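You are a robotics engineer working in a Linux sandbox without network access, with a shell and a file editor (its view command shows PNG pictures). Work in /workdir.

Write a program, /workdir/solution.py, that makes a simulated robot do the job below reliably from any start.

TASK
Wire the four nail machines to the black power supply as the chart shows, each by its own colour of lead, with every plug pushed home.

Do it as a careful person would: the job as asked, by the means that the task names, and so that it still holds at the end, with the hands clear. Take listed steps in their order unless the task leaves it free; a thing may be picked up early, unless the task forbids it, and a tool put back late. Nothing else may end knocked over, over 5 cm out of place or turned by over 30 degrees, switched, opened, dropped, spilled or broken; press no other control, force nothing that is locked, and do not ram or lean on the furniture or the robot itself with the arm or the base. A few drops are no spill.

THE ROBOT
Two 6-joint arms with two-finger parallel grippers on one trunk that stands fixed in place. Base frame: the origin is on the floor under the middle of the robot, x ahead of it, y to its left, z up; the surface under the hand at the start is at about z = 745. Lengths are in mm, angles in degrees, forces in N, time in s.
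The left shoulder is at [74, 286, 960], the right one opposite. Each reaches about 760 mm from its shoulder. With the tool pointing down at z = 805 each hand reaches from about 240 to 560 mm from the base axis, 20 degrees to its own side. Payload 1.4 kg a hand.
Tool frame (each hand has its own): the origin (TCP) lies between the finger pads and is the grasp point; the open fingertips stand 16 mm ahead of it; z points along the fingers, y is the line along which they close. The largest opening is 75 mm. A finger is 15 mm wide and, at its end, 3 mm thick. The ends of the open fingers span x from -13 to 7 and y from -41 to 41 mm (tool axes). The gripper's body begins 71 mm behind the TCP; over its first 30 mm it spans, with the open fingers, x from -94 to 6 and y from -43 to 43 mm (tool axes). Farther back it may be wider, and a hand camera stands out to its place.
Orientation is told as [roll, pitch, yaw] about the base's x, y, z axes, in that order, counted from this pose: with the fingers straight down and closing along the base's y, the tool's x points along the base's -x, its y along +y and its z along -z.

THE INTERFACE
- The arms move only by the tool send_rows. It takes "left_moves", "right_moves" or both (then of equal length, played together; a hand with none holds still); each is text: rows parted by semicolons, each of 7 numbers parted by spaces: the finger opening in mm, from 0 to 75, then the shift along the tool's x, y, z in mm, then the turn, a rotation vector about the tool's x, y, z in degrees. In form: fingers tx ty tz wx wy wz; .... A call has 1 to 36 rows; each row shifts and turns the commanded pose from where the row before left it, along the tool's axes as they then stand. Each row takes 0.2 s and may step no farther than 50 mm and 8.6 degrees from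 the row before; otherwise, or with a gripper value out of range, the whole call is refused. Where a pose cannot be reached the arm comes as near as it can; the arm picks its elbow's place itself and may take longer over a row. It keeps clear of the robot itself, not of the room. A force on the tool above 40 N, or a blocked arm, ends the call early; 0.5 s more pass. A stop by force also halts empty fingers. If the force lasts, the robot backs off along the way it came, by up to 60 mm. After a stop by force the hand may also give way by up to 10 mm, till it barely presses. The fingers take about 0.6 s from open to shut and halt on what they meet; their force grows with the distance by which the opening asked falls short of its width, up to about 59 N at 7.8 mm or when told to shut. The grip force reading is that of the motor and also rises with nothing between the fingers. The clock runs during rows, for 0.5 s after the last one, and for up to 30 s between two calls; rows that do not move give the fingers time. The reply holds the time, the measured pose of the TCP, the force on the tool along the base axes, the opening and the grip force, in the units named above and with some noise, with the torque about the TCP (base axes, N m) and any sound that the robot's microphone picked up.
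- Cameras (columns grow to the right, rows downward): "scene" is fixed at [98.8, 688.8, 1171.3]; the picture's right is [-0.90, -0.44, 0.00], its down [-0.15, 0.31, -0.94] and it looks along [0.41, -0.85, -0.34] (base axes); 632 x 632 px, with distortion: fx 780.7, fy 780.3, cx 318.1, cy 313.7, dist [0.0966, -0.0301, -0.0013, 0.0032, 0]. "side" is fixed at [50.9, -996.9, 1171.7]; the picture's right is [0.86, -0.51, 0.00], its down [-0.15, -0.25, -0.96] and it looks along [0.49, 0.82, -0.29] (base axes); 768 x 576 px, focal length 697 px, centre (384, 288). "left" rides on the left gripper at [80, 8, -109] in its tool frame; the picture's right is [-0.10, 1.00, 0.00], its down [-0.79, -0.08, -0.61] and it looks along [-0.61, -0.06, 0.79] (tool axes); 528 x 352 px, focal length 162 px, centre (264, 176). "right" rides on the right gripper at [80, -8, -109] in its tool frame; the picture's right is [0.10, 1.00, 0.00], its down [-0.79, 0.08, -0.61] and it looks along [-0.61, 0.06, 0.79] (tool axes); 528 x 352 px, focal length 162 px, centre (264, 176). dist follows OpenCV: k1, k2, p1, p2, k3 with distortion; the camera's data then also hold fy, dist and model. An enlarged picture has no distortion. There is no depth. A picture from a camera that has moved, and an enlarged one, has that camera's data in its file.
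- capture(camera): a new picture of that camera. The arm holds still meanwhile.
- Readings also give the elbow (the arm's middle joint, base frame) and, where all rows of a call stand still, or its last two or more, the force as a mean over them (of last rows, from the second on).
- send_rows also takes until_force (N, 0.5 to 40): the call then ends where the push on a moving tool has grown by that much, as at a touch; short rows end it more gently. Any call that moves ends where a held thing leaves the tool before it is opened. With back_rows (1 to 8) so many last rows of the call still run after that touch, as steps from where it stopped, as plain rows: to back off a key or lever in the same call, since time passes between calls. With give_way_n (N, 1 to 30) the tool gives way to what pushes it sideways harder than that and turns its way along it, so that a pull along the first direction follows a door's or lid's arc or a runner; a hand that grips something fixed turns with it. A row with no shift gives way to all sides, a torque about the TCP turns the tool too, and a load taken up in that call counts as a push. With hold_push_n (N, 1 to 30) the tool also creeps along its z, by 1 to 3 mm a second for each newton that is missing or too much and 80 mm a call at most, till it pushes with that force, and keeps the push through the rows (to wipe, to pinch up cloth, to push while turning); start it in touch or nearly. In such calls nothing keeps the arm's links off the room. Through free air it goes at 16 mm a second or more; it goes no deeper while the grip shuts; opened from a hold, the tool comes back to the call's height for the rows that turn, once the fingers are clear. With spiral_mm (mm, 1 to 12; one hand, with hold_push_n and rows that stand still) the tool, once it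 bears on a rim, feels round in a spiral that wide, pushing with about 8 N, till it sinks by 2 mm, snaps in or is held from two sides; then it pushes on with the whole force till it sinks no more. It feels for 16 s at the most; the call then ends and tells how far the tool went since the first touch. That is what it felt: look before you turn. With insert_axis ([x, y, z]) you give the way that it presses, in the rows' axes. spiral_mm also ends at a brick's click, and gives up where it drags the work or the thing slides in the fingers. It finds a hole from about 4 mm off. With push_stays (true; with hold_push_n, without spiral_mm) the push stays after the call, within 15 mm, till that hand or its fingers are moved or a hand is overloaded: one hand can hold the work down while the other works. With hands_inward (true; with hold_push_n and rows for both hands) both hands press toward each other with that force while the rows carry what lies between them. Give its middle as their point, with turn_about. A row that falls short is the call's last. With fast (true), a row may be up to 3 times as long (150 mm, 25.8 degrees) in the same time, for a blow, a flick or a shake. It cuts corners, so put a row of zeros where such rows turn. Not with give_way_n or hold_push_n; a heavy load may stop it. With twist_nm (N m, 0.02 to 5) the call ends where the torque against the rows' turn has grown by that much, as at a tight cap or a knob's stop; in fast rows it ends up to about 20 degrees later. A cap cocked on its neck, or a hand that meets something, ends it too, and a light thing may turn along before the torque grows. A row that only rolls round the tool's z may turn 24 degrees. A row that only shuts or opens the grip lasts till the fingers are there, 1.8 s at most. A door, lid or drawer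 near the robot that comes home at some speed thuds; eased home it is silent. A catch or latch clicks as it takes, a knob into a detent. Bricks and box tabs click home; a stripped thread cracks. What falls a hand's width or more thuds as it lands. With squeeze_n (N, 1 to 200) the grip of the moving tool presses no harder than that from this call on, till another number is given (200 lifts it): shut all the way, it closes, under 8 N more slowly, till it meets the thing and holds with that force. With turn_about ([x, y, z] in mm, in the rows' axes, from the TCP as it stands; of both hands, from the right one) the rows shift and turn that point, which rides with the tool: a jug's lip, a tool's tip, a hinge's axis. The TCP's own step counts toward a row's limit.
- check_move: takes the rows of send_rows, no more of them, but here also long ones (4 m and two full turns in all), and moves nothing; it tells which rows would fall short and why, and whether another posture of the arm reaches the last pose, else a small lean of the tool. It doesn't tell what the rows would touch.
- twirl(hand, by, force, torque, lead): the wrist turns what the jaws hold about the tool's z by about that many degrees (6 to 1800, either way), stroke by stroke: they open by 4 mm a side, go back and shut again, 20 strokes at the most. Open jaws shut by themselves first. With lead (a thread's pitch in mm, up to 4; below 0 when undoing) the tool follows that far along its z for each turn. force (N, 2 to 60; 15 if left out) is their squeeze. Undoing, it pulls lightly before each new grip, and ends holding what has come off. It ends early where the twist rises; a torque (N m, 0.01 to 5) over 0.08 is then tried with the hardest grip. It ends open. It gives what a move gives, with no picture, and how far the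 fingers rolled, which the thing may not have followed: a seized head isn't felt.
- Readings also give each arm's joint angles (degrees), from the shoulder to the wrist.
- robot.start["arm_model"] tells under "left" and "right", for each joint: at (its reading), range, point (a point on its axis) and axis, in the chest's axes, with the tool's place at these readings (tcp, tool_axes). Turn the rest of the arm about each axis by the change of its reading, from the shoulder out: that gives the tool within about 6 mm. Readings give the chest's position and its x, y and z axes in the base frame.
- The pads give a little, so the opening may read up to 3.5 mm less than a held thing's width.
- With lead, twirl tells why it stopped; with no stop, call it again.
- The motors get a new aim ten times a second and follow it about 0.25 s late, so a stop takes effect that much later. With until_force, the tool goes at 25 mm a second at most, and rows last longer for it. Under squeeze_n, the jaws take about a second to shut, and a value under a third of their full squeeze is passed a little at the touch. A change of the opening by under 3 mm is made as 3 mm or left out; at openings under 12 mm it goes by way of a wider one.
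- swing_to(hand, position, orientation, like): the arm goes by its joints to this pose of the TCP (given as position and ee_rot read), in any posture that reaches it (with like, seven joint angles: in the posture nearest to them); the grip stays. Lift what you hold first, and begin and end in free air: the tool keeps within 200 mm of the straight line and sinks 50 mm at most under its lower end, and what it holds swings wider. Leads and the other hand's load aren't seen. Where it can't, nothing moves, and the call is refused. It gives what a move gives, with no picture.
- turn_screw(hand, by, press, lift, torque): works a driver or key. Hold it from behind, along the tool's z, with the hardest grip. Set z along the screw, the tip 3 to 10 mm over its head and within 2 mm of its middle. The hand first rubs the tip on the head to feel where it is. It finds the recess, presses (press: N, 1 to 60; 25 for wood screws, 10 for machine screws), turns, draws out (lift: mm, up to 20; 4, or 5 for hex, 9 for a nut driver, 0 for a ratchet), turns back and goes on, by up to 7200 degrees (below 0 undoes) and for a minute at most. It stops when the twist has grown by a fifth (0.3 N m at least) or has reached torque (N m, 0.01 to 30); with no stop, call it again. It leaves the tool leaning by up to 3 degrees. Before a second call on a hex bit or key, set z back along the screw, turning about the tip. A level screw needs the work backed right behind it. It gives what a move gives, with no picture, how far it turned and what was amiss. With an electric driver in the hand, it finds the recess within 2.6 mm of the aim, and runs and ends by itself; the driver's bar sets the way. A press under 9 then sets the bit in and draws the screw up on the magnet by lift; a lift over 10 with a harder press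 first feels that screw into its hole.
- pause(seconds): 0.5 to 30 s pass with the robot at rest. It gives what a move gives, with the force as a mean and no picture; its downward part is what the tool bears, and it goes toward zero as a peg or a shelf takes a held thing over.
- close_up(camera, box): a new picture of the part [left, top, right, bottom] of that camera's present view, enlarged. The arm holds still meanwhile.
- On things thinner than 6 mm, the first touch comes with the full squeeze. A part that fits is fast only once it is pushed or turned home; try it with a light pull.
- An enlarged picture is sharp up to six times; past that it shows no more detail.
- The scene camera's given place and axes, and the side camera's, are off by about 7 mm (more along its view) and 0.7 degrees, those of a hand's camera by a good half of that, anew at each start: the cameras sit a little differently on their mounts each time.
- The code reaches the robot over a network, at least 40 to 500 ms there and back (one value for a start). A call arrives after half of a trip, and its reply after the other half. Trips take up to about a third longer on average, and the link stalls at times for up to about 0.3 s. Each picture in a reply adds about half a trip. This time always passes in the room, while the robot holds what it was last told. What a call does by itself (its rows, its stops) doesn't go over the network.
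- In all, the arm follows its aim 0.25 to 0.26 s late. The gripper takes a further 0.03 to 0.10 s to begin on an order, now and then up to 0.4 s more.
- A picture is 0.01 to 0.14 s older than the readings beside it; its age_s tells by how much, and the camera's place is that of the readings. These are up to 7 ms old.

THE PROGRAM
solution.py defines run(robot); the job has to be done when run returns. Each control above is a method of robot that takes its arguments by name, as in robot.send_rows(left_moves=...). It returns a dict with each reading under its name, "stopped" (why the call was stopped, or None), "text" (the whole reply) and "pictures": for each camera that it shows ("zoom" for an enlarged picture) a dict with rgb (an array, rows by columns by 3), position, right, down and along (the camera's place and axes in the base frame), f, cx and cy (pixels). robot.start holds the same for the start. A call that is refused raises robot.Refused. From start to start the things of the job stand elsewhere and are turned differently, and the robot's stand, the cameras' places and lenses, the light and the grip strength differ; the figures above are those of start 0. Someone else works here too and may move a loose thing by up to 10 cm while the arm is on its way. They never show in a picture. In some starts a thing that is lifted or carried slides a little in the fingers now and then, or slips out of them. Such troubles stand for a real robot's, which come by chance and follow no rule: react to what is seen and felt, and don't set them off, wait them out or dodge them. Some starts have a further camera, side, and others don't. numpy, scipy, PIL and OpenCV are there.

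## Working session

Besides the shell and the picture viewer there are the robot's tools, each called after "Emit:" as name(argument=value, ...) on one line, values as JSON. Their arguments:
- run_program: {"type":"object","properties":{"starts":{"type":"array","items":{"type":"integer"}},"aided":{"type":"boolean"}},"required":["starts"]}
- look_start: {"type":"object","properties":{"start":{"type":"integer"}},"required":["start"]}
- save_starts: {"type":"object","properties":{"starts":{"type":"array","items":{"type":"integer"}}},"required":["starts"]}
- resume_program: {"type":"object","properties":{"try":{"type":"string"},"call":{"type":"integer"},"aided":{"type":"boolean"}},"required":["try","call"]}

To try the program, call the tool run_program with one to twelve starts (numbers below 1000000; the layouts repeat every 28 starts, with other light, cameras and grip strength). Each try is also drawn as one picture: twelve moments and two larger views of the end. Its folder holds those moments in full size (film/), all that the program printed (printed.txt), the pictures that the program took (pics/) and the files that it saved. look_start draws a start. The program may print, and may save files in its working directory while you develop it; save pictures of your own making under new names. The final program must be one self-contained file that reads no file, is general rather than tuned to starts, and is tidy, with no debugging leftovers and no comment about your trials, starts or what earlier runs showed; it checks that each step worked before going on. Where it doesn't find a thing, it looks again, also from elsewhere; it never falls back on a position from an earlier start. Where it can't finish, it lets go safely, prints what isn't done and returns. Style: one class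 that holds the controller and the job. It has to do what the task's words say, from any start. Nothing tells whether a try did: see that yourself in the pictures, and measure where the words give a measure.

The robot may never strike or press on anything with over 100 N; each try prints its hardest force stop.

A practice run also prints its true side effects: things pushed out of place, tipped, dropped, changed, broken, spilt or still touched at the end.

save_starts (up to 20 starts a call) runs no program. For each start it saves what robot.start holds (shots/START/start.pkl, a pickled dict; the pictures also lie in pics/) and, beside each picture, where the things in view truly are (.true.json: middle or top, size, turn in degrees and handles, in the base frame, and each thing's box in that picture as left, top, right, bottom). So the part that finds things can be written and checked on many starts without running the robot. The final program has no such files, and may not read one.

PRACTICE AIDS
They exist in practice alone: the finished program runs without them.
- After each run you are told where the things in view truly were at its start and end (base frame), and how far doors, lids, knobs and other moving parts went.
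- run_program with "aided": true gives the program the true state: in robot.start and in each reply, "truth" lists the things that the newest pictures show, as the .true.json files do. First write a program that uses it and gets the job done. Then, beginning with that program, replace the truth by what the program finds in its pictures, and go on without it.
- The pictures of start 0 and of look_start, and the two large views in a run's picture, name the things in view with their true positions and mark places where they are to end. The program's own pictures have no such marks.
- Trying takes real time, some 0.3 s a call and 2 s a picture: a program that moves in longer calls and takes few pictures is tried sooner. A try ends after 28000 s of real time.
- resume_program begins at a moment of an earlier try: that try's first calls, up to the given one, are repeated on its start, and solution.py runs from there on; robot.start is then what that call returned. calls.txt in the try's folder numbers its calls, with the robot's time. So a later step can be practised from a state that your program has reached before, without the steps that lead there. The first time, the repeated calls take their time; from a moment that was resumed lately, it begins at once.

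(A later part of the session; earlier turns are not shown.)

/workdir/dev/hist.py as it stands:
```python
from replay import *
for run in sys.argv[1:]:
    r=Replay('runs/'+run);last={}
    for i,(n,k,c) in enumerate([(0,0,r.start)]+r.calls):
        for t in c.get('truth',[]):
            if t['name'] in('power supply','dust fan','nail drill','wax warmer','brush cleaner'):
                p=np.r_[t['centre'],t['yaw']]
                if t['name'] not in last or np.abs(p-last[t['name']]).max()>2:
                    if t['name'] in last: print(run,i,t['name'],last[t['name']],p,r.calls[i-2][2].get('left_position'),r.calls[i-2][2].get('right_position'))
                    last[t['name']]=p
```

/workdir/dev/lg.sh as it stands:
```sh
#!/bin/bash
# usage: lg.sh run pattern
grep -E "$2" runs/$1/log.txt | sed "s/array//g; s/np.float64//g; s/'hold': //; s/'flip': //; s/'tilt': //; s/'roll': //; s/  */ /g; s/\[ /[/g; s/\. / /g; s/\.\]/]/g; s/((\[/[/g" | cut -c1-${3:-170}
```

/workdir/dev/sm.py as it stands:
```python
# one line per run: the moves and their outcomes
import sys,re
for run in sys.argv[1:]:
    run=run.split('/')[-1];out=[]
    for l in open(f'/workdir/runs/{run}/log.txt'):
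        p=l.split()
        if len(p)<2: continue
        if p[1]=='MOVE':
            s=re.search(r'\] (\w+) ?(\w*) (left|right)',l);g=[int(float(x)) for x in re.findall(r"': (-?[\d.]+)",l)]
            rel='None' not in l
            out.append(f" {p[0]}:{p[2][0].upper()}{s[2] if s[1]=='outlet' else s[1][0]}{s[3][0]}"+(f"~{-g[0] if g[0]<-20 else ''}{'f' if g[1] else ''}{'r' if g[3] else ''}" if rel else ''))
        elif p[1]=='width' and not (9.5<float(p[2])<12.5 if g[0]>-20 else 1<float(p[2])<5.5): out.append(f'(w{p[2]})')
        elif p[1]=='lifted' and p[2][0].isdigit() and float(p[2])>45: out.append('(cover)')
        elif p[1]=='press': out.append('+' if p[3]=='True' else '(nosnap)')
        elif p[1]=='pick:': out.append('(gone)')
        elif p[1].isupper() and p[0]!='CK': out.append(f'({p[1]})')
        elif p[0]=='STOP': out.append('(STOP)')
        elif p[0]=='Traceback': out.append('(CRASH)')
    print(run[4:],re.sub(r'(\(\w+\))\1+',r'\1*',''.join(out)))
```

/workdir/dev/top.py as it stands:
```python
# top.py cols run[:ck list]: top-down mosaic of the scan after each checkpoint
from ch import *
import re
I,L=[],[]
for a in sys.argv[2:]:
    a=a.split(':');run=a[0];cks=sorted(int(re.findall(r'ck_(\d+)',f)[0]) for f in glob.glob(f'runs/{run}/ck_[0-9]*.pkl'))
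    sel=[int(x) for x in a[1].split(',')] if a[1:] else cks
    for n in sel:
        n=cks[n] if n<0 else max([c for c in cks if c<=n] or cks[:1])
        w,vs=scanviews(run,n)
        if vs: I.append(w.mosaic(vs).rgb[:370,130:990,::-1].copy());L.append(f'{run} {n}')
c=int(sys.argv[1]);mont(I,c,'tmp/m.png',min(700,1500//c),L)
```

Emit:
run_program(starts=[13,14,15,16,17,18,19,20,21,22,23,24], aided=true)

```text
start 13: the program ran to its end; ended at 1308 s after 841 calls; force stops 0; side effects: none; picture: runs/021_start13/film.png
truly, at the start (base frame, mm): red lead middle [361.0, -247.0, 747.0]; red plug middle [378.0, -77.0, 751.0], turned 168.0 degrees; red plug middle [421.0, -90.0, 751.0], turned -6.0 degrees; green lead middle [329.0, 281.0, 747.0]; green plug middle [301.0, 113.0, 751.0], turned 139.0 degrees; green plug middle [345.0, 112.0, 751.0], turned 177.0 degrees; yellow lead middle [418.0, 181.0, 747.0]; yellow plug middle [409.0, 19.0, 751.0], turned -6.0 degrees; yellow plug middle [454.0, 12.0, 751.0], turned 168.0 degrees; blue lead middle [325.0, -396.0, 748.0]; blue plug middle [306.0, -236.0, 751.0], turned 169.0 degrees; blue plug middle [355.0, -221.0, 751.0], turned 172.0 degrees; wax warmer middle [538.0, -250.0, 796.0], turned -88.0 degrees; brush cleaner middle [543.0, -400.0, 797.0], turned -88.0 degrees; dust fan middle [524.0, 140.0, 779.0], turned -88.0 degrees; nail drill middle [519.0, 289.0, 791.0], turned -88.0 degrees
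truly, at the end (base frame, mm): red lead middle [372.0, 58.0, 757.0]; red plug middle [460.0, 287.0, 779.0], turned -81.0 degrees; red plug middle [535.0, -119.0, 779.0], turned -19.0 degrees; green lead middle [361.0, 1.0, 755.0]; green plug middle [465.0, 138.0, 779.0], turned -102.0 degrees; green plug middle [533.0, -77.0, 778.0], turned 103.0 degrees; yellow lead middle [456.0, -145.0, 764.0]; yellow plug middle [478.0, -252.0, 779.0], turned -88.0 degrees; yellow plug middle [532.0, -36.0, 779.0], turned -87.0 degrees; blue lead middle [377.0, -181.0, 757.0]; blue plug middle [530.0, 6.0, 779.0], turned -30.0 degrees; blue plug middle [484.0, -402.0, 779.0], turned 86.0 degrees; brush cleaner middle [543.0, -400.0, 797.0], turned -88.0 degrees; gel polish bottle middle [363.0, -672.0, 780.0], turned -88.0 degrees; wax warmer middle [538.0, -250.0, 796.0], turned -88.0 degrees; gel polish bottle middle [428.0, -669.0, 780.0], turned -88.0 degrees

start 14: the program ran to its end; ended at 876 s after 584 calls; force stops 0; side effects: none; picture: runs/021_start14/film.png
truly, at the start (base frame, mm): red lead middle [463.0, -320.0, 747.0]; red plug middle [414.0, -177.0, 751.0], turned -143.0 degrees; red plug middle [448.0, -149.0, 751.0], turned 43.0 degrees; green lead middle [239.0, 74.0, 723.0]; green plug middle [312.0, -74.0, 751.0], turned -138.0 degrees; green plug middle [347.0, -45.0, 751.0], turned -141.0 degrees; yellow lead middle [395.0, 191.0, 747.0]; yellow plug middle [361.0, 25.0, 751.0], turned 0.0 degrees; yellow plug middle [405.0, 22.0, 751.0], turned 166.0 degrees; blue lead middle [274.0, -402.0, 742.0]; blue plug middle [304.0, -235.0, 751.0], turned -19.0 degrees; blue plug middle [346.0, -250.0, 751.0], turned -19.0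 degrees; wax warmer middle [538.0, -250.0, 796.0], turned -88.0 degrees; brush cleaner middle [543.0, -400.0, 797.0], turned -88.0 degrees; dust fan middle [524.0, 140.0, 779.0], turned -88.0 degrees; nail drill middle [519.0, 289.0, 791.0], turned -88.0 degrees
truly, at the end (base frame, mm): red lead middle [365.0, 65.0, 759.0]; red plug middle [458.0, 288.0, 779.0], turned -87.0 degrees; red plug middle [534.0, -117.0, 779.0], turned 98.0 degrees; green lead middle [343.0, 19.0, 761.0]; green plug middle [533.0, -75.0, 779.0], turned -89.0 degrees; green plug middle [466.0, 138.0, 779.0], turned -88.0 degrees; yellow lead middle [348.0, -122.0, 758.0]; yellow plug middle [479.0, -252.0, 779.0], turned -95.0 degrees; yellow plug middle [532.0, -33.0, 779.0], turned -99.0 degrees; blue lead middle [378.0, -189.0, 756.0]; blue plug middle [530.0, 8.0, 778.0], turned -85.0 degrees; blue plug middle [483.0, -402.0, 779.0], turned 88.0 degrees; brush cleaner middle [543.0, -400.0, 797.0], turned -88.0 degrees; gel polish bottle middle [363.0, -672.0, 780.0], turned -88.0 degrees; nail drill middle [517.0, 290.0, 791.0], turned -88.0 degrees; gel polish bottle middle [428.0, -669.0, 780.0], turned -88.0 degrees

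start 15: the program ran to its end; ended at 1035 s after 719 calls; force stops 0; side effects: none; picture: runs/021_start15/film.png
truly, at the start (base frame, mm): red lead middle [366.0, -197.0, 747.0]; red plug middle [299.0, -40.0, 751.0], turned -168.0 degrees; red plug middle [342.0, -31.0, 751.0], turned 16.0 degrees; green lead middle [345.0, 203.0, 747.0]; green plug middle [256.0, 58.0, 751.0], turned -14.0 degrees; green plug middle [297.0, 40.0, 751.0], turned 154.0 degrees; yellow lead middle [282.0, 254.0, 749.0]; yellow plug middle [354.0, 99.0, 751.0], turned 27.0 degrees; yellow plug middle [382.0, 122.0, 751.0], turned -141.0 degrees; blue lead middle [354.0, -268.0, 749.0]; blue plug middle [366.0, -114.0, 751.0], turned -168.0 degrees; blue plug middle [409.0, -104.0, 751.0], turned 17.0 degrees; dust fan middle [489.0, 175.0, 779.0], turned -88.0 degrees; wax warmer middle [503.0, -215.0, 796.0], turned -88.0 degrees; nail drill middle [484.0, 325.0, 791.0], turned -88.0 degrees; brush cleaner middle [508.0, -365.0, 797.0], turned -88.0 degrees
truly, at the end (base frame, mm): red lead middle [346.0, 75.0, 761.0]; red plug middle [424.0, 322.0, 779.0], turned -86.0 degrees; red plug middle [500.0, -82.0, 779.0], turned -72.0 degrees; green lead middle [321.0, 99.0, 756.0]; green plug middle [498.0, -40.0, 779.0], turned 140.0 degrees; green plug middle [430.0, 173.0, 779.0], turned -74.0 degrees; yellow lead middle [348.0, -29.0, 759.0]; yellow plug middle [444.0, -216.0, 779.0], turned 91.0 degrees; yellow plug middle [497.0, 2.0, 779.0], turned -88.0 degrees; blue lead middle [342.0, -145.0, 756.0]; blue plug middle [495.0, 43.0, 779.0], turned -71.0 degrees; blue plug middle [447.0, -366.0, 779.0], turned -83.0 degrees; nail drill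 middle [484.0, 325.0, 791.0], turned -88.0 degrees; gel polish bottle middle [327.0, -636.0, 780.0], turned -88.0 degrees; brush cleaner middle [507.0, -365.0, 797.0], turned -88.0 degrees; gel polish bottle middle [392.0, -634.0, 780.0], turned -88.0 degrees

start 16: the program ran to its end; ended at 1019 s after 592 calls; force stops 0; side effects: none; picture: runs/021_start16/film.png
truly, at the start (base frame, mm): red lead middle [431.0, -312.0, 747.0]; red plug middle [353.0, -161.0, 751.0], turned -160.0 degrees; red plug middle [395.0, -145.0, 751.0], turned 33.0 degrees; green lead middle [378.0, 121.0, 749.0]; green plug middle [288.0, -25.0, 751.0], turned 154.0 degrees; green plug middle [332.0, -42.0, 751.0], turned 160.0 degrees; yellow lead middle [416.0, 152.0, 749.0]; yellow plug middle [409.0, -19.0, 751.0], turned 177.0 degrees; yellow plug middle [456.0, -11.0, 751.0], turned -178.0 degrees; blue lead middle [352.0, -411.0, 747.0]; blue plug middle [314.0, -245.0, 751.0], turned 179.0 degrees; blue plug middle [359.0, -241.0, 751.0], turned 15.0 degrees; wax warmer middle [538.0, -321.0, 796.0], turned -88.0 degrees; dust fan middle [524.0, 69.0, 779.0], turned -88.0 degrees; nail drill middle [519.0, 219.0, 791.0], turned -88.0 degrees; brush cleaner middle [543.0, -471.0, 797.0], turned -88.0 degrees
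truly, at the end (base frame, mm): red lead middle [369.0, -9.0, 760.0]; red plug middle [461.0, 217.0, 779.0], turned -88.0 degrees; red plug middle [533.0, -188.0, 779.0], turned -78.0 degrees; green lead middle [344.0, -66.0, 755.0]; green plug middle [533.0, -146.0, 779.0], turned 96.0 degrees; green plug middle [466.0, 66.0, 779.0], turned -93.0 degrees; yellow lead middle [349.0, -190.0, 758.0]; yellow plug middle [479.0, -323.0, 779.0], turned 105.0 degrees; yellow plug middle [532.0, -104.0, 779.0], turned 94.0 degrees; blue lead middle [377.0, -262.0, 757.0]; blue plug middle [530.0, -62.0, 779.0], turned -86.0 degrees; blue plug middle [485.0, -473.0, 779.0], turned 1.0 degrees; brush cleaner middle [544.0, -471.0, 797.0], turned -88.0 degrees; wax warmer middle [538.0, -321.0, 796.0], turned -88.0 degrees; nail drill middle [520.0, 219.0, 791.0], turned -88.0 degrees; gel polish bottle middle [363.0, -742.0, 780.0], turned -88.0 degrees

start 17: the program ran to its end; ended at 829 s after 624 calls; force stops 0; side effects: none; picture: runs/021_start17/film.png
truly, at the start (base frame, mm): red lead middle [419.0, -260.0, 747.0]; red plug middle [380.0, -95.0, 751.0], turned -177.0 degrees; red plug middle [424.0, -90.0, 751.0], turned 10.0 degrees; green lead middle [259.0, 297.0, 746.0]; green plug middle [299.0, 131.0, 751.0], turned -159.0 degrees; green plug middle [338.0, 147.0, 751.0], turned -162.0 degrees; yellow lead middle [383.0, 155.0, 747.0]; yellow plug middle [321.0, -3.0, 751.0], turned -9.0 degrees; yellow plug middle [365.0, -13.0, 751.0], turned 158.0 degrees; blue lead middle [260.0, -287.0, 731.0]; blue plug middle [291.0, -121.0, 751.0], turned -25.0 degrees; blue plug middle [333.0, -140.0, 751.0], turned -24.0 degrees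; wax warmer middle [538.0, -250.0, 796.0], turned -88.0 degrees; dust fan middle [524.0, 140.0, 779.0], turned -88.0 degrees; nail drill middle [519.0, 289.0, 791.0], turned -88.0 degrees; brush cleaner middle [543.0, -400.0, 797.0], turned -88.0 degrees
truly, at the end (base frame, mm): red lead middle [369.0, 61.0, 760.0]; red plug middle [460.0, 287.0, 779.0], turned -89.0 degrees; red plug middle [535.0, -118.0, 779.0], turned -64.0 degrees; green lead middle [346.0, -4.0, 756.0]; green plug middle [534.0, -76.0, 779.0], turned -93.0 degrees; green plug middle [466.0, 137.0, 779.0], turned 98.0 degrees; yellow lead middle [348.0, -122.0, 758.0]; yellow plug middle [479.0, -252.0, 779.0], turned -92.0 degrees; yellow plug middle [531.0, -35.0, 779.0], turned -128.0 degrees; blue lead middle [376.0, -190.0, 757.0]; blue plug middle [531.0, 7.0, 779.0], turned -87.0 degrees; blue plug middle [485.0, -402.0, 779.0], turned 90.0 degrees; brush cleaner middle [544.0, -400.0, 797.0], turned -88.0 degrees; nail drill middle [520.0, 289.0, 791.0], turned -88.0 degrees; gel polish bottle middle [363.0, -672.0, 780.0], turned -88.0 degrees; gel polish bottle middle [428.0, -669.0, 780.0], turned -88.0 degrees

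start 18: the program ran to its end; ended at 2126 s after 1273 calls; force stops 0; side effects: none; picture: runs/021_start18/film.png
truly, at the start (base frame, mm): red lead middle [336.0, -174.0, 749.0]; red plug middle [369.0, -9.0, 751.0], turned 160.0 degrees; red plug middle [411.0, -23.0, 751.0], turned -18.0 degrees; green lead middle [366.0, 259.0, 749.0]; green plug middle [316.0, 127.0, 751.0], turned -172.0 degrees; green plug middle [351.0, 69.0, 751.0], turned 165.0 degrees; yellow lead middle [399.0, 314.0, 748.0]; yellow plug middle [386.0, 144.0, 752.0], turned -38.0 degrees; yellow plug middle [430.0, 148.0, 751.0], turned 14.0 degrees; blue lead middle [394.0, -363.0, 747.0]; blue plug middle [310.0, -215.0, 751.0], turned -164.0 degrees; blue plug middle [352.0, -198.0, 751.0], turned 26.0 degrees; dust fan middle [524.0, 210.0, 779.0], turned -88.0 degrees; wax warmer middle [538.0, -179.0, 796.0], turned -88.0 degrees; nail drill middle [519.0, 360.0, 791.0], turned -88.0 degrees; brush cleaner middle [543.0, -329.0, 797.0], turned -88.0 degrees
truly, at the end (base frame, mm): red lead middle [300.0, 138.0, 756.0]; red plug middle [458.0, 358.0, 779.0], turned -85.0 degrees; red plug middle [378.0, -78.0, 757.0], turned 103.0 degrees; green lead middle [409.0, 77.0, 760.0]; green plug middle [533.0, -5.0, 778.0], turned 154.0 degrees; green plug middle [464.0, 207.0, 779.0], turned -109.0 degrees; yellow lead middle [426.0, -28.0, 766.0]; yellow plug middle [480.0, -181.0, 779.0], turned -91.0 degrees; yellow plug middle [532.0, 37.0, 779.0], turned 135.0 degrees; blue lead middle [432.0, -143.0, 759.0]; blue plug middle [530.0, 78.0, 779.0], turned -36.0 degrees; blue plug middle [482.0, -329.0, 779.0], turned 77.0 degrees; gel polish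 bottle middle [363.0, -601.0, 780.0], turned -88.0 degrees; nail drill middle [518.0, 361.0, 791.0], turned -88.0 degrees; gel polish bottle middle [428.0, -598.0, 780.0], turned -88.0 degrees; gel polish bottle middle [365.0, -666.0, 780.0], turned -88.0 degrees
Not done: the red lead is not in the outlet 4.

start 19: the program ran to its end; ended at 2083 s after 1317 calls; force stops 0; side effects: nail drill tipped; picture: runs/021_start19/film.png
truly, at the start (base frame, mm): red lead middle [434.0, -234.0, 774.0]; red plug middle [361.0, -101.0, 751.0], turned -149.0 degrees; red plug middle [395.0, -72.0, 751.0], turned 41.0 degrees; green lead middle [215.0, 220.0, 738.0]; green plug middle [288.0, 67.0, 751.0], turned -144.0 degrees; green plug middle [324.0, 93.0, 751.0], turned -145.0 degrees; yellow lead middle [369.0, 313.0, 747.0]; yellow plug middle [369.0, 144.0, 751.0], turned 12.0 degrees; yellow plug middle [413.0, 149.0, 751.0], turned 180.0 degrees; blue lead middle [348.0, -186.0, 747.0]; blue plug middle [278.0, -31.0, 751.0], turned -168.0 degrees; blue plug middle [321.0, -18.0, 751.0], turned 21.0 degrees; dust fan middle [489.0, 246.0, 779.0], turned -88.0 degrees; wax warmer middle [503.0, -144.0, 796.0], turned -88.0 degrees; nail drill middle [484.0, 395.0, 791.0], turned -88.0 degrees; brush cleaner middle [508.0, -294.0, 797.0], turned -88.0 degrees
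truly, at the end (base frame, mm): red lead middle [405.0, 183.0, 792.0]; red plug middle [466.0, 393.0, 851.0], turned -170.0 degrees; red plug middle [496.0, -9.0, 779.0], turned 89.0 degrees; green lead middle [307.0, 109.0, 756.0]; green plug middle [496.0, 33.0, 779.0], turned -91.0 degrees; green plug middle [429.0, 243.0, 778.0], turned -89.0 degrees; yellow lead middle [353.0, 47.0, 763.0]; yellow plug middle [433.0, -121.0, 779.0], turned 92.0 degrees; yellow plug middle [494.0, 75.0, 778.0], turned 107.0 degrees; blue lead middle [413.0, -56.0, 775.0]; blue plug middle [494.0, 117.0, 779.0], turned -70.0 degrees; blue plug middle [446.0, -295.0, 779.0], turned 84.0 degrees; gel polish bottle middle [327.0, -566.0, 780.0], turned -88.0 degrees; nail drill middle [475.0, 402.0, 790.0], turned -45.0 degrees; gel polish bottle middle [392.0, -563.0, 780.0], turned -88.0 degrees; gel polish bottle middle [330.0, -631.0, 780.0], turned -88.0 degrees
Not done: the red lead is not in the nail drill.

start 20: the program ran to its end; ended at 1202 s after 699 calls; force stops 0; side effects: none; picture: runs/021_start20/film.png
truly, at the start (base frame, mm): red lead middle [407.0, -270.0, 747.0]; red plug middle [403.0, -108.0, 751.0], turned -172.0 degrees; red plug middle [447.0, -102.0, 751.0], turned 10.0 degrees; green lead middle [248.0, 133.0, 747.0]; green plug middle [269.0, -36.0, 751.0], turned 178.0 degrees; green plug middle [312.0, -24.0, 751.0], turned -165.0 degrees; yellow lead middle [388.0, 231.0, 747.0]; yellow plug middle [363.0, 75.0, 751.0], turned -18.0 degrees; yellow plug middle [405.0, 59.0, 751.0], turned 155.0 degrees; blue lead middle [263.0, -317.0, 747.0]; blue plug middle [273.0, -147.0, 751.0], turned 165.0 degrees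; blue plug middle [317.0, -155.0, 751.0], turned -5.0 degrees; dust fan middle [489.0, 175.0, 779.0], turned -88.0 degrees; wax warmer middle [503.0, -215.0, 796.0], turned -88.0 degrees; nail drill middle [484.0, 325.0, 791.0], turned -88.0 degrees; brush cleaner middle [508.0, -365.0, 797.0], turned -88.0 degrees
truly, at the end (base frame, mm): red lead middle [337.0, 90.0, 761.0]; red plug middle [499.0, -83.0, 779.0], turned 94.0 degrees; red plug middle [422.0, 322.0, 779.0], turned -87.0 degrees; green lead middle [308.0, 38.0, 755.0]; green plug middle [497.0, -41.0, 779.0], turned -92.0 degrees; green plug middle [427.0, 175.0, 779.0], turned -118.0 degrees; yellow lead middle [312.0, -109.0, 757.0]; yellow plug middle [444.0, -217.0, 779.0], turned 97.0 degrees; yellow plug middle [496.0, 1.0, 779.0], turned 106.0 degrees; blue lead middle [342.0, -152.0, 757.0]; blue plug middle [494.0, 43.0, 779.0], turned -21.0 degrees; blue plug middle [448.0, -366.0, 779.0], turned 87.0 degrees; nail drill middle [482.0, 325.0, 791.0], turned -88.0 degrees; gel polish bottle middle [327.0, -636.0, 780.0], turned -88.0 degrees; gel polish bottle middle [392.0, -634.0, 780.0], turned -88.0 degrees; brush cleaner middle [507.0, -365.0, 797.0], turned -88.0 degrees

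start 21: the program ran to its end; ended at 979 s after 590 calls; force stops 0; side effects: none; picture: runs/021_start21/film.png
truly, at the start (base frame, mm): red lead middle [358.0, -250.0, 747.0]; red plug middle [371.0, -80.0, 751.0], turned 165.0 degrees; red plug middle [415.0, -89.0, 751.0], turned -15.0 degrees; green lead middle [315.0, 246.0, 748.0]; green plug middle [332.0, 77.0, 751.0], turned 16.0 degrees; green plug middle [370.0, 87.0, 751.0], turned -161.0 degrees; yellow lead middle [390.0, 155.0, 748.0]; yellow plug middle [439.0, -7.0, 751.0], turned -157.0 degrees; yellow plug middle [480.0, 10.0, 751.0], turned 130.0 degrees; blue lead middle [476.0, -338.0, 747.0]; blue plug middle [413.0, -181.0, 751.0], turned -173.0 degrees; blue plug middle [453.0, -170.0, 751.0], turned 26.0 degrees; wax warmer middle [573.0, -285.0, 796.0], turned -88.0 degrees; nail drill middle [554.0, 254.0, 791.0], turned -88.0 degrees; brush cleaner middle [579.0, -435.0, 797.0], turned -88.0 degrees
truly, at the end (base frame, mm): red lead middle [407.0, 21.0, 758.0]; red plug middle [495.0, 253.0, 779.0], turned -89.0 degrees; red plug middle [570.0, -152.0, 779.0], turned -68.0 degrees; green lead middle [386.0, -46.0, 758.0]; green plug middle [568.0, -110.0, 778.0], turned -95.0 degrees; green plug middle [501.0, 103.0, 779.0], turned -95.0 degrees; yellow lead middle [395.0, -124.0, 759.0]; yellow plug middle [515.0, -287.0, 779.0], turned -94.0 degrees; yellow plug middle [567.0, -68.0, 779.0], turned 94.0 degrees; blue lead middle [459.0, -257.0, 761.0]; blue plug middle [566.0, -27.0, 779.0], turned -79.0 degrees; blue plug middle [520.0, -437.0, 779.0], turned -90.0 degrees; brush cleaner middle [579.0, -435.0, 797.0], turned -88.0 degrees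; gel polish bottle middle [398.0, -707.0, 780.0], turned -88.0 degrees; wax warmer middle [574.0, -285.0, 796.0], turned -88.0 degrees; gel polish bottle middle [463.0, -705.0, 780.0], turned -88.0 degrees

start 22: the program ran to its end; ended at 1474 s after 993 calls; force stops 0; side effects: none; picture: runs/021_start22/film.png
truly, at the start (base frame, mm): red lead middle [387.0, -230.0, 747.0]; red plug middle [334.0, -69.0, 751.0], turned -172.0 degrees; red plug middle [378.0, -60.0, 751.0], turned 15.0 degrees; green lead middle [251.0, 255.0, 748.0]; green plug middle [264.0, 83.0, 751.0], turned -168.0 degrees; green plug middle [306.0, 97.0, 751.0], turned -164.0 degrees; yellow lead middle [324.0, 239.0, 748.0]; yellow plug middle [363.0, 81.0, 751.0], turned 11.0 degrees; yellow plug middle [409.0, 84.0, 751.0], turned 28.0 degrees; blue lead middle [213.0, -302.0, 717.0]; blue plug middle [252.0, -144.0, 752.0], turned -29.0 degrees; blue plug middle [293.0, -166.0, 751.0], turned -29.0 degrees; wax warmer middle [503.0, -215.0, 796.0], turned -88.0 degrees; dust fan middle [489.0, 175.0, 779.0], turned -88.0 degrees; brush cleaner middle [508.0, -365.0, 797.0], turned -88.0 degrees; nail drill middle [484.0, 325.0, 791.0], turned -88.0 degrees
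truly, at the end (base frame, mm): red lead middle [343.0, 100.0, 772.0]; red plug middle [495.0, -84.0, 779.0], turned 86.0 degrees; red plug middle [424.0, 323.0, 780.0], turned -88.0 degrees; green lead middle [346.0, 18.0, 760.0]; green plug middle [498.0, -42.0, 778.0], turned -111.0 degrees; green plug middle [429.0, 173.0, 779.0], turned -94.0 degrees; yellow lead middle [368.0, -55.0, 764.0]; yellow plug middle [444.0, -216.0, 779.0], turned -90.0 degrees; yellow plug middle [496.0, 0.0, 779.0], turned -102.0 degrees; blue lead middle [345.0, -161.0, 759.0]; blue plug middle [495.0, 42.0, 779.0], turned -86.0 degrees; blue plug middle [449.0, -367.0, 779.0], turned -89.0 degrees; brush cleaner middle [509.0, -365.0, 797.0], turned -88.0 degrees; gel polish bottle middle [327.0, -636.0, 780.0], turned -88.0 degrees; nail drill middle [484.0, 325.0, 791.0], turned -88.0 degrees; gel polish bottle middle [392.0, -634.0, 780.0], turned -88.0 degrees

start 23: the program ran to its end; ended at 992 s after 683 calls; force stops 0; side effects: none; picture: runs/021_start23/film.png
truly, at the start (base frame, mm): red lead middle [364.0, -230.0, 748.0]; red plug middle [339.0, -59.0, 751.0], turned 170.0 degrees; red plug middle [383.0, -65.0, 751.0], turned -6.0 degrees; green lead middle [340.0, 186.0, 748.0]; green plug middle [270.0, 33.0, 751.0], turned -13.0 degrees; green plug middle [311.0, 16.0, 751.0], turned 163.0 degrees; yellow lead middle [276.0, 220.0, 748.0]; yellow plug middle [342.0, 67.0, 752.0], turned 17.0 degrees; yellow plug middle [383.0, 84.0, 752.0], turned -21.0 degrees; blue lead middle [338.0, -292.0, 747.0]; blue plug middle [278.0, -133.0, 751.0], turned -173.0 degrees; blue plug middle [322.0, -123.0, 751.0], turned 18.0 degrees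; dust fan middle [489.0, 175.0, 779.0], turned -88.0 degrees; wax warmer middle [503.0, -215.0, 796.0], turned -88.0 degrees; nail drill middle [484.0, 325.0, 791.0], turned -88.0 degrees; brush cleaner middle [508.0, -365.0, 797.0], turned -88.0 degrees
truly, at the end (base frame, mm): red lead middle [340.0, 85.0, 760.0]; red plug middle [424.0, 323.0, 779.0], turned 79.0 degrees; red plug middle [500.0, -83.0, 779.0], turned -46.0 degrees; green lead middle [336.0, 43.0, 759.0]; green plug middle [498.0, -41.0, 779.0], turned -98.0 degrees; green plug middle [430.0, 172.0, 779.0], turned -88.0 degrees; yellow lead middle [344.0, -35.0, 762.0]; yellow plug middle [444.0, -216.0, 779.0], turned -89.0 degrees; yellow plug middle [497.0, 1.0, 779.0], turned 94.0 degrees; blue lead middle [340.0, -149.0, 756.0]; blue plug middle [495.0, 43.0, 779.0], turned -14.0 degrees; blue plug middle [447.0, -366.0, 779.0], turned 81.0 degrees; nail drill middle [483.0, 325.0, 791.0], turned -88.0 degrees; gel polish bottle middle [327.0, -636.0, 780.0], turned -88.0 degrees; brush cleaner middle [506.0, -365.0, 797.0], turned -88.0 degrees; gel polish bottle middle [392.0, -634.0, 780.0], turned -88.0 degrees

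start 24: the program ran to its end; ended at 1183 s after 853 calls; force stops 0; side effects: none; picture: runs/021_start24/film.png
truly, at the start (base frame, mm): red lead middle [383.0, -220.0, 747.0]; red plug middle [332.0, -65.0, 751.0], turned -157.0 degrees; red plug middle [373.0, -48.0, 751.0], turned 25.0 degrees; green lead middle [247.0, 175.0, 747.0]; green plug middle [288.0, 10.0, 751.0], turned -159.0 degrees; green plug middle [330.0, 27.0, 751.0], turned -160.0 degrees; yellow lead middle [395.0, 253.0, 747.0]; yellow plug middle [373.0, 84.0, 751.0], turned 5.0 degrees; yellow plug middle [417.0, 84.0, 751.0], turned 172.0 degrees; blue lead middle [314.0, -304.0, 747.0]; blue plug middle [274.0, -139.0, 751.0], turned 180.0 degrees; blue plug middle [319.0, -134.0, 751.0], turned 16.0 degrees; dust fan middle [489.0, 175.0, 779.0], turned -88.0 degrees; wax warmer middle [503.0, -215.0, 796.0], turned -88.0 degrees; nail drill middle [484.0, 325.0, 791.0], turned -88.0 degrees; brush cleaner middle [508.0, -365.0, 797.0], turned -88.0 degrees
truly, at the end (base frame, mm): red lead middle [334.0, 107.0, 758.0]; red plug middle [424.0, 323.0, 779.0], turned -83.0 degrees; red plug middle [500.0, -83.0, 779.0], turned 94.0 degrees; green lead middle [308.0, 41.0, 755.0]; green plug middle [498.0, -40.0, 779.0], turned -89.0 degrees; green plug middle [429.0, 173.0, 779.0], turned -116.0 degrees; yellow lead middle [334.0, -85.0, 758.0]; yellow plug middle [497.0, 2.0, 779.0], turned 102.0 degrees; yellow plug middle [442.0, -217.0, 779.0], turned -91.0 degrees; blue lead middle [347.0, -157.0, 756.0]; blue plug middle [495.0, 43.0, 779.0], turned 60.0 degrees; blue plug middle [446.0, -366.0, 779.0], turned -67.0 degrees; gel polish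 bottle middle [327.0, -636.0, 780.0], turned -88.0 degrees; brush cleaner middle [506.0, -364.0, 797.0], turned -88.0 degrees; nail drill middle [484.0, 325.0, 791.0], turned -88.0 degrees; gel polish bottle middle [392.0, -634.0, 780.0], turned -88.0 degrees
```

```bash
cd /workdir && python3 dev/sm.py 021_start13 021_start14 021_start15 021_start16 021_start17 021_start18 021_start19 021_start20 021_start21 021_start22 021_start23 021_start24
```

```text
start13  93:Gdl(nosnap)+ 168:G3l+ 222:B1r+ 269:Bbr+ 317:R4r+ 365:Rnr~50(cover) 397:Rnr~65 434:Rnl+ 486:Ywl~50 528:Ywl~f(gone) 540:Y2l~65r 577:Y2r+ 627:Ywl~100 670:Ywr~80f(w0.0) 693:Ywr~100f 737:Ywr~ 772:Ywr+
start14  93:B1r+ 146:Bbr+ 195:Gdl+ 242:G3l+ 290:Y2l+ 347:Ywl~ 383:Ywr+ 434:Rnr~ 472:Rnl+ 519:R4r+
start15  90:Gdl+ 143:G3l+ 194:Bbr~ 228:Bbr+ 280:B1r+ 332:R4r~50 370:R4l+ 412:Rnr~65 449:Rnl+ 503:Y2r~65 540:Y2l~ 572:Y2l+ 616:Ywl~50 650:Ywl+
start16  90:Gdl+ 137:G3l+ 190:Bbr+ 237:B1r+ 286:Ywr+ 338:Y2l+ 401:R4r~50 438:R4r+ 483:Rnr~50 523:Rnl+
start17  90:G3l+ 137:Gdl+ 190:B1r+ 240:Bbr+ 291:Y2l+ 335:Ywl~ 369:Ywr+ 420:R4r+ 479:Rnr~50 519:Rnr~ 556:Rnl+
start18  93:Gdl+ 143:G3l+ 194:B1r+ 248:Bbr~120 289:Bbr(cover) 320:Bbr(cover) 349:Bbr~80 387:Bbr+ 434:Y2l+ 485:Ywl(STRAIN)*(AGAIN) 555:Ywl(STRAIN)*(AGAIN) 618:Ywl~50 653:Ywl+ 710:Rnr~ 744:Rnl+ 799:R4l~145 844:R4r(gone) 855:R4r(gone) 867:R4r~(gone) 879:R4r~(gone) 891:R4r~r(gone) 903:R4r(gone) 915:R4l~f 928:R4l~f(cover) 966:R4l 980:R4l 994:R4l~50 1032:R4l 1046:R4l 1060:R4l~50 1072:R4l~50 1084:R4l~65 1096:R4l 1110:R4l~50r 1122:R4l~ 1159:R4l~50 1192:R4l 1206:R4l 1220:R4l~50 1257:R4l
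start19  90:Gdl+ 138:G3l~ 172:G3l+ 219:B1r+ 273:Bbr+ 326:Ywl+ 389:Y2l+ 441:R4r~r 475:R4r(cover) 505:Rnr~ 541:Rnl+ 595:R4l~145 642:R4l(STRAIN)*(AGAIN) 709:R4l+(AGAIN)(NOTAGAIN) 827:Rnl(gone) 838:Rnl~50 850:Rnl~65(w13.7) 867:Rnl(gone) 879:Rnl~80(w13.7) 895:Rnl~100(STRAIN)* 942:Rnl~65 962:Rnl~65r 982:Rnl~65(STRAIN) 1018:Rnl~65 1074:Rnl~80(STRAIN) 1119:Rnl~120(STRAIN) 1156:Rnr~80f 1177:Rnr~65f 1197:Rnr~65f 1217:Rnl~145 1246:Rnl~100(STRAIN)
start20  93:Gdl+ 142:G3l~ 176:G3l+ 223:B1r+ 274:Bbr+ 324:Ywl~ 361:Ywl+ 419:Y2l+ 470:R4r~r 505:R4r(cover) 535:Rnl~ 570:Rnl+ 627:R4l+
start21  90:Gdl+ 136:G3l~ 170:G3r+ 221:Bbr+ 273:B1r+ 328:Y2l+ 373:Ywr+ 424:R4r+ 482:Rnr~100 522:Rnl+
start22  90:Gdl+ 132:G3l+ 181:Bbr+ 230:B1r~r 265:B1r+ 315:Y2l+ 359:Ywl(gone) 371:Ywl~65 411:Ywl(gone) 423:Ywl~50(w0.0) 448:Ywl(gone) 460:Ywl~100 501:Ywr+ 554:Rnr~50 595:R4l~50 634:R4l(nosnap)* 697:Rnr~145 742:Rnl~65(cover) 776:Rnl(gone) 788:Rnl(gone) 800:Rnl~(gone) 812:Rnr~(gone) 823:Rnl~r(w18.5) 847:Rnl(gone) 859:Rnr~f(w19.2) 880:Rnl~80(cover) 923:Rnl+
start23  90:Gdl+ 138:G3l+ 191:B1r+ 242:Bbr+ 295:R4r+ 347:Rnr~50 384:Rnl+ 445:Y2l(cover) 477:Y2l+ 525:Ywl~120 571:Ywl~50 609:Ywl+
start24  90:Gdl+ 135:G3l+ 186:B1r+ 237:Bbr~100 278:Bbr+ 329:Y2l~ 363:Y2l+ 419:Ywl~ 458:Ywr+ 507:R4r(w19.2) 529:R4r~50 567:R4r(w19.0) 589:Rnr~50 629:Rnr~ 666:Rnl+ 717:R4l(cover) 748:R4l~65 787:R4l+
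```

```bash
cd /workdir && dev/lg.sh 021_start22 "MOVE|press|withdraw|review|STRAIN|SHORT|STOP|MEND|AGAIN" 220; python3 dev/hist.py 021_start18 021_start19 021_start22 | head -60
```

```text
90 MOVE green [297 78 3] dust fan left {-13.0, 0, 35.0, 0} 16.0 None
121 press 14 True [1.6 2.8 4.9 8.3 12.7] [2.55 -0.76 -0.11] 27.0
132 MOVE green [254 66 5] outlet 3 left {-13.0, 0, 35.0, 0} 8.2 None
170 press 14 True [1.6 4.3 7.5 9 13 ] [4.66 2.02 -0.58] 25.0
181 MOVE blue [279 -159 5] brush cleaner right {-13.0, 0, 35.0, 0} 18.6 None
219 press 11 True [1.8 3.4 7.4 12.2] [3.23 0.19 -0.7 ] 22.0
230 MOVE blue [234 -130 5] outlet 1 right {-13.0, 0, 8, 18} 12.4 [292., -139., 6]), 45)
265 MOVE blue [292 -141 3] outlet 1 right {-13.0, 0, 35.0, 0} 8.1 None
304 press 11 True [1.6 4.2 8 12.6] [3.92 -1.57 -0.97] 17.0
315 MOVE yellow [400 63 5] outlet 2 left {-13.0, 0, 35.0, 0} 22.7 None
348 press 11 True [1.1 3.3 6.5 12 ] [3.57 0.32 -0.23] 20.0
359 MOVE yellow [425 36 6] wax warmer left {-13.0, 0, 35.0, 0} 12.7 None
371 MOVE yellow [454 0 5] wax warmer left {-65, 0, 25, 0} 15.9 [439., -71., 6]), 0)
411 MOVE yellow [422 -83 5] wax warmer left {-13.0, 0, 35.0, 0} 12.0 None
423 MOVE yellow [422 -84 5] wax warmer left {-50, 0, 25, 0} 15.8 [439., -123., 6]), 0)
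448 MOVE yellow [414 -86 5] wax warmer left {-13.0, 0, 35.0, 0} 16.9 None
460 MOVE yellow [412 -88 5] wax warmer left {-100, 0, 25, 0} 18.2 [439., -123., 6]), 0)
501 MOVE yellow [398 -67 5] wax warmer right {-13.0, 0, 35.0, 0} 15.8 None
543 press 16 True [0.8 1.8 4.3 6 8.6 10.2] [0.46 -0.07 -0.5 ] 31.0
554 MOVE red [312 -62 6] nail drill right {-50, 0, 5, 0} 28.7 [411., 40., 6]), 30)
595 MOVE red [410 41 5] outlet 4 left {-50, 0, 25, 0} 26.4 [439., -84., 6]), 0)
634 MOVE red [438 -83 5] outlet 4 left {-13.0, 0, 35.0, 0} 28.4 None
675 press 21.5 False [1.2 4.5 6.1 7.2 9.7 11.2 11 11.2 11.2] [2.34 1.02 0.56] 36.0
676 withdraw [-9.12 5.34 -2.08] 11.2
686 press 21.5 False [9.2 9.5 9.8 10.1 10.8 10.7 11.1 11.4 12 ] [2.37 1.26 0.21] 36.0
697 MOVE red [346 -55 5] nail drill right {-145, 0, 5, 0} 21.8 [424., 53., 6]), 30)
742 MOVE red [357 -75 5] nail drill left {-65, 0, 5, 0} 20.3 [424., 39., 6]), -30)
776 MOVE red [419 -69 5] nail drill left {-13.0, 0, 35.0, 0} 34.5 None
788 MOVE red [419 -69 5] nail drill left {-13.0, 0, 35.0, 0} 39.0 None
800 MOVE red [419 -70 5] nail drill left {-13.0, 0, 25, 0} 42.5 [424., 39., 6]), -30)
812 MOVE red [419 -69 5] nail drill right {-13.0, 0, 5, 0} 45.2 [422., 49., 6]), -45)
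823 MOVE red [420 -69 5] nail drill left {-13.0, 0, 8, 18} 48.1 [424., 39., 6]), -30)
847 MOVE red [428 -62 5] nail drill left {-13.0, 0, 35.0, 0} 46.1 None
859 MOVE red [428 -62 6] nail drill right {-13.0, 180, 5, 0} 50.5 [437., 39., 6]), -30)
880 MOVE red [432 -59 5] nail drill left {-80, 0, 5, 0} 25.3 [411., 40., 6]), 30)
923 MOVE red [414 15 5] nail drill left {-13.0, 0, 35.0, 0} 14.4 None
963 press 14 True [0.9 2.6 5 6.4 10.2] [0.67 0.29 1.05] 28.0
967 review nail drill [-0.15 0.92 -0.05] [-0 0.01 -0.01] [0.96]
969 review dust fan [-0.16 0.47 -0.11] [-0 0.04 0.01] [0.95]
971 review outlet 1 [1.2 -0.85 -0.1 ] [-0 0.02 -0.02] [0.97]
973 review outlet 2 [1.91 0.18 -0.06] [-0 0.02 -0.08] [1]
975 review outlet 3 [0.44 -0.26 -0.08] [-0 0.01 -0.06] [1]
978 review outlet 4 [-2.52 0.59 -0.1 ] [-0 -0 -0.07] [1]
980 review wax warmer [-0.08 2.29 -0.1 ] [-0 -0.05 0 ] [0.95]
982 review brush cleaner [0.23 -0.07 -0.06] [-0 -0.01 0 ] [0.95]
021_start19 634 nail drill [484. 395. 791. -88.] [481. 394. 791. -83.] [280.6, -95.4, 800.8] [268.2, -423.9, 981.2]
021_start19 661 wax warmer [ 503. -144.  796.  -88.] [ 496. -139.  796.  -96.] [371.9, -111.4, 820.3] [268.5, -422.5, 982.6]
021_start19 664 wax warmer [ 496. -139.  796.  -96.] [ 491. -135.  796. -102.] [375.2, -90.4, 821.5] [268.5, -422.4, 982.6]
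021_start19 884 nail drill [481. 394. 791. -83.] [476. 393. 795. -83.] [389.2, 390.9, 789.6] [267.4, -422.7, 980.1]
021_start19 886 nail drill [476. 393. 795. -83.] [481. 393. 791. -84.] [384.1, 391.8, 784.0] [267.4, -422.7, 980.1]
021_start19 907 nail drill [481. 393. 791. -84.] [474. 393. 796. -84.] [383.7, 356.6, 768.6] [268.1, -424.3, 981.4]
021_start19 909 nail drill [474. 393. 796. -84.] [481. 394. 791. -84.] [383.0, 356.0, 762.4] [268.1, -424.3, 981.4]
021_start19 910 nail drill [481. 394. 791. -84.] [483. 393. 798. -84.] [381.6, 354.9, 785.1] [268.1, -424.3, 981.4]
021_start19 911 nail drill [483. 393. 798. -84.] [477. 391. 806. -84.] [383.4, 355.1, 820.2] [268.1, -424.3, 981.4]
021_start19 912 nail drill [477. 391. 806. -84.] [471. 387. 807. -78.] [385.8, 355.3, 856.3] [268.1, -424.3, 981.4]
021_start19 913 nail drill [471. 387. 807. -78.] [459. 383. 808. -78.] [382.8, 342.1, 859.4] [268.1, -424.3, 981.4]
021_start19 915 nail drill [459. 383. 808. -78.] [382. 362. 791. -82.] None None
021_start19 917 nail drill [382. 362. 791. -82.] [389. 370. 790. -78.] None None
021_start19 918 nail drill [389. 370. 790. -78.] [391. 384. 790. -79.] [364.1, 362.1, 900.6] [268.1, -424.2, 981.4]
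021_start19 943 nail drill [391. 384. 790. -79.] [408. 383. 790. -69.] None None
021_start19 963 nail drill [408. 383. 790. -69.] [475. 403. 790. -45.] None None
```

```bash
cd /workdir && awk '$1>=634 && $1<=697' runs/021_start22/log.txt | cut -c1-220; cat dev/pic.py; ls runs/021_start22/pics | awk -F_ '$1>=630 && $1<=700' | tr '\n' ' '; python3 dev/top.py 1 021_start22:634,697,-1
```

```text
634 seen red 375.0 -68.0 23 0.65 13:1.0 50:0.0 65:0.0 80:0.3 100:1.0 120:1.0 145:0.1c
634 seen red 438.0 -83.0 -13 0.87 13:0.0 50:0.0 65:0.0 80:1.0 100:1.0 120:0.0 145:0.3
634 MOVE red [438. -83.   5.] outlet 4 left {'hold': -13.0, 'flip': 0, 'tilt': 35.0, 'roll': 0} 28.4 None
639 pick [441.18 -82.32   3.95] 3.0 -0.06 [0.59 0.79]
648   width 11.2 [-0.38 -0.11  0.29] [ 0.17  2.55 -4.86]
653   lifted 0.0
657   inspect [-11.93   0.68  23.44] [-0.77  0.01  0.64] [0.56] [(0.66, array([ 0.  , -0.78, -0.09]))]
666   touch [-7.75  0.18  0.73] [ 0.6   2.26 -2.52]
675   press 21.5 False [ 1.2  4.5  6.1  7.2  9.7 11.2 11.  11.2 11.2] [2.34 1.02 0.56] 36.0
676   withdraw [-9.12  5.34 -2.08] 11.2
686   press 21.5 False [ 9.2  9.5  9.8 10.1 10.8 10.7 11.1 11.4 12. ] [2.37 1.26 0.21] 36.0
697 seen red 346.0 -55.0 105 0.87 13:1.0c 50:1.0c 65:1.0c 80:1.0c 100:1.0c 120:1.0c 145:0.0
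697 MOVE red [346. -55.   5.] nail drill right {'hold': -145, 'flip': 0, 'tilt': 5, 'roll': 0} 21.8 (array([424.,  53.,   6.]), 30)
from replay import *
# pic.py cols run:a-b,c ...  pictures taken in those calls
I,L=[],[]
for a in sys.argv[2:]:
    run,sel=a.split(':');r=Replay('runs/'+run)
    for s in sel.split(','):
        s=[int(x) for x in s.split('-')]
        for i in range(s[0],s[-1]+1):
            n,k,c=r.calls[i-1]
            if n in('capture','close_up'):
                p=c['pictures'].get('zoom') or c['pictures'][k['camera']]
                I.append(cv2.imdecode(p['rgb'],1)[...,::-1].copy());L.append(f'{run[4:]} {i}')
c=int(sys.argv[1]);mont(I,c,'tmp/m.png',min(528,1600//c),L)
638_zoom.json 638_zoom.png 640_zoom.json 640_zoom.png 643_zoom.json 643_zoom.png 645_zoom.json 645_zoom.png 647_zoom.json 647_zoom.png 661_zoom.json 661_zoom.png 663_zoom.json 663_zoom.png 678_zoom.json 678_zoom.png 680_zoom.json 680_zoom.png 683_zoom.json 683_zoom.png 685_zoom.json 685_zoom.png 688_zoom.json 688_zoom.png 690_zoom.json 690_zoom.png 
```

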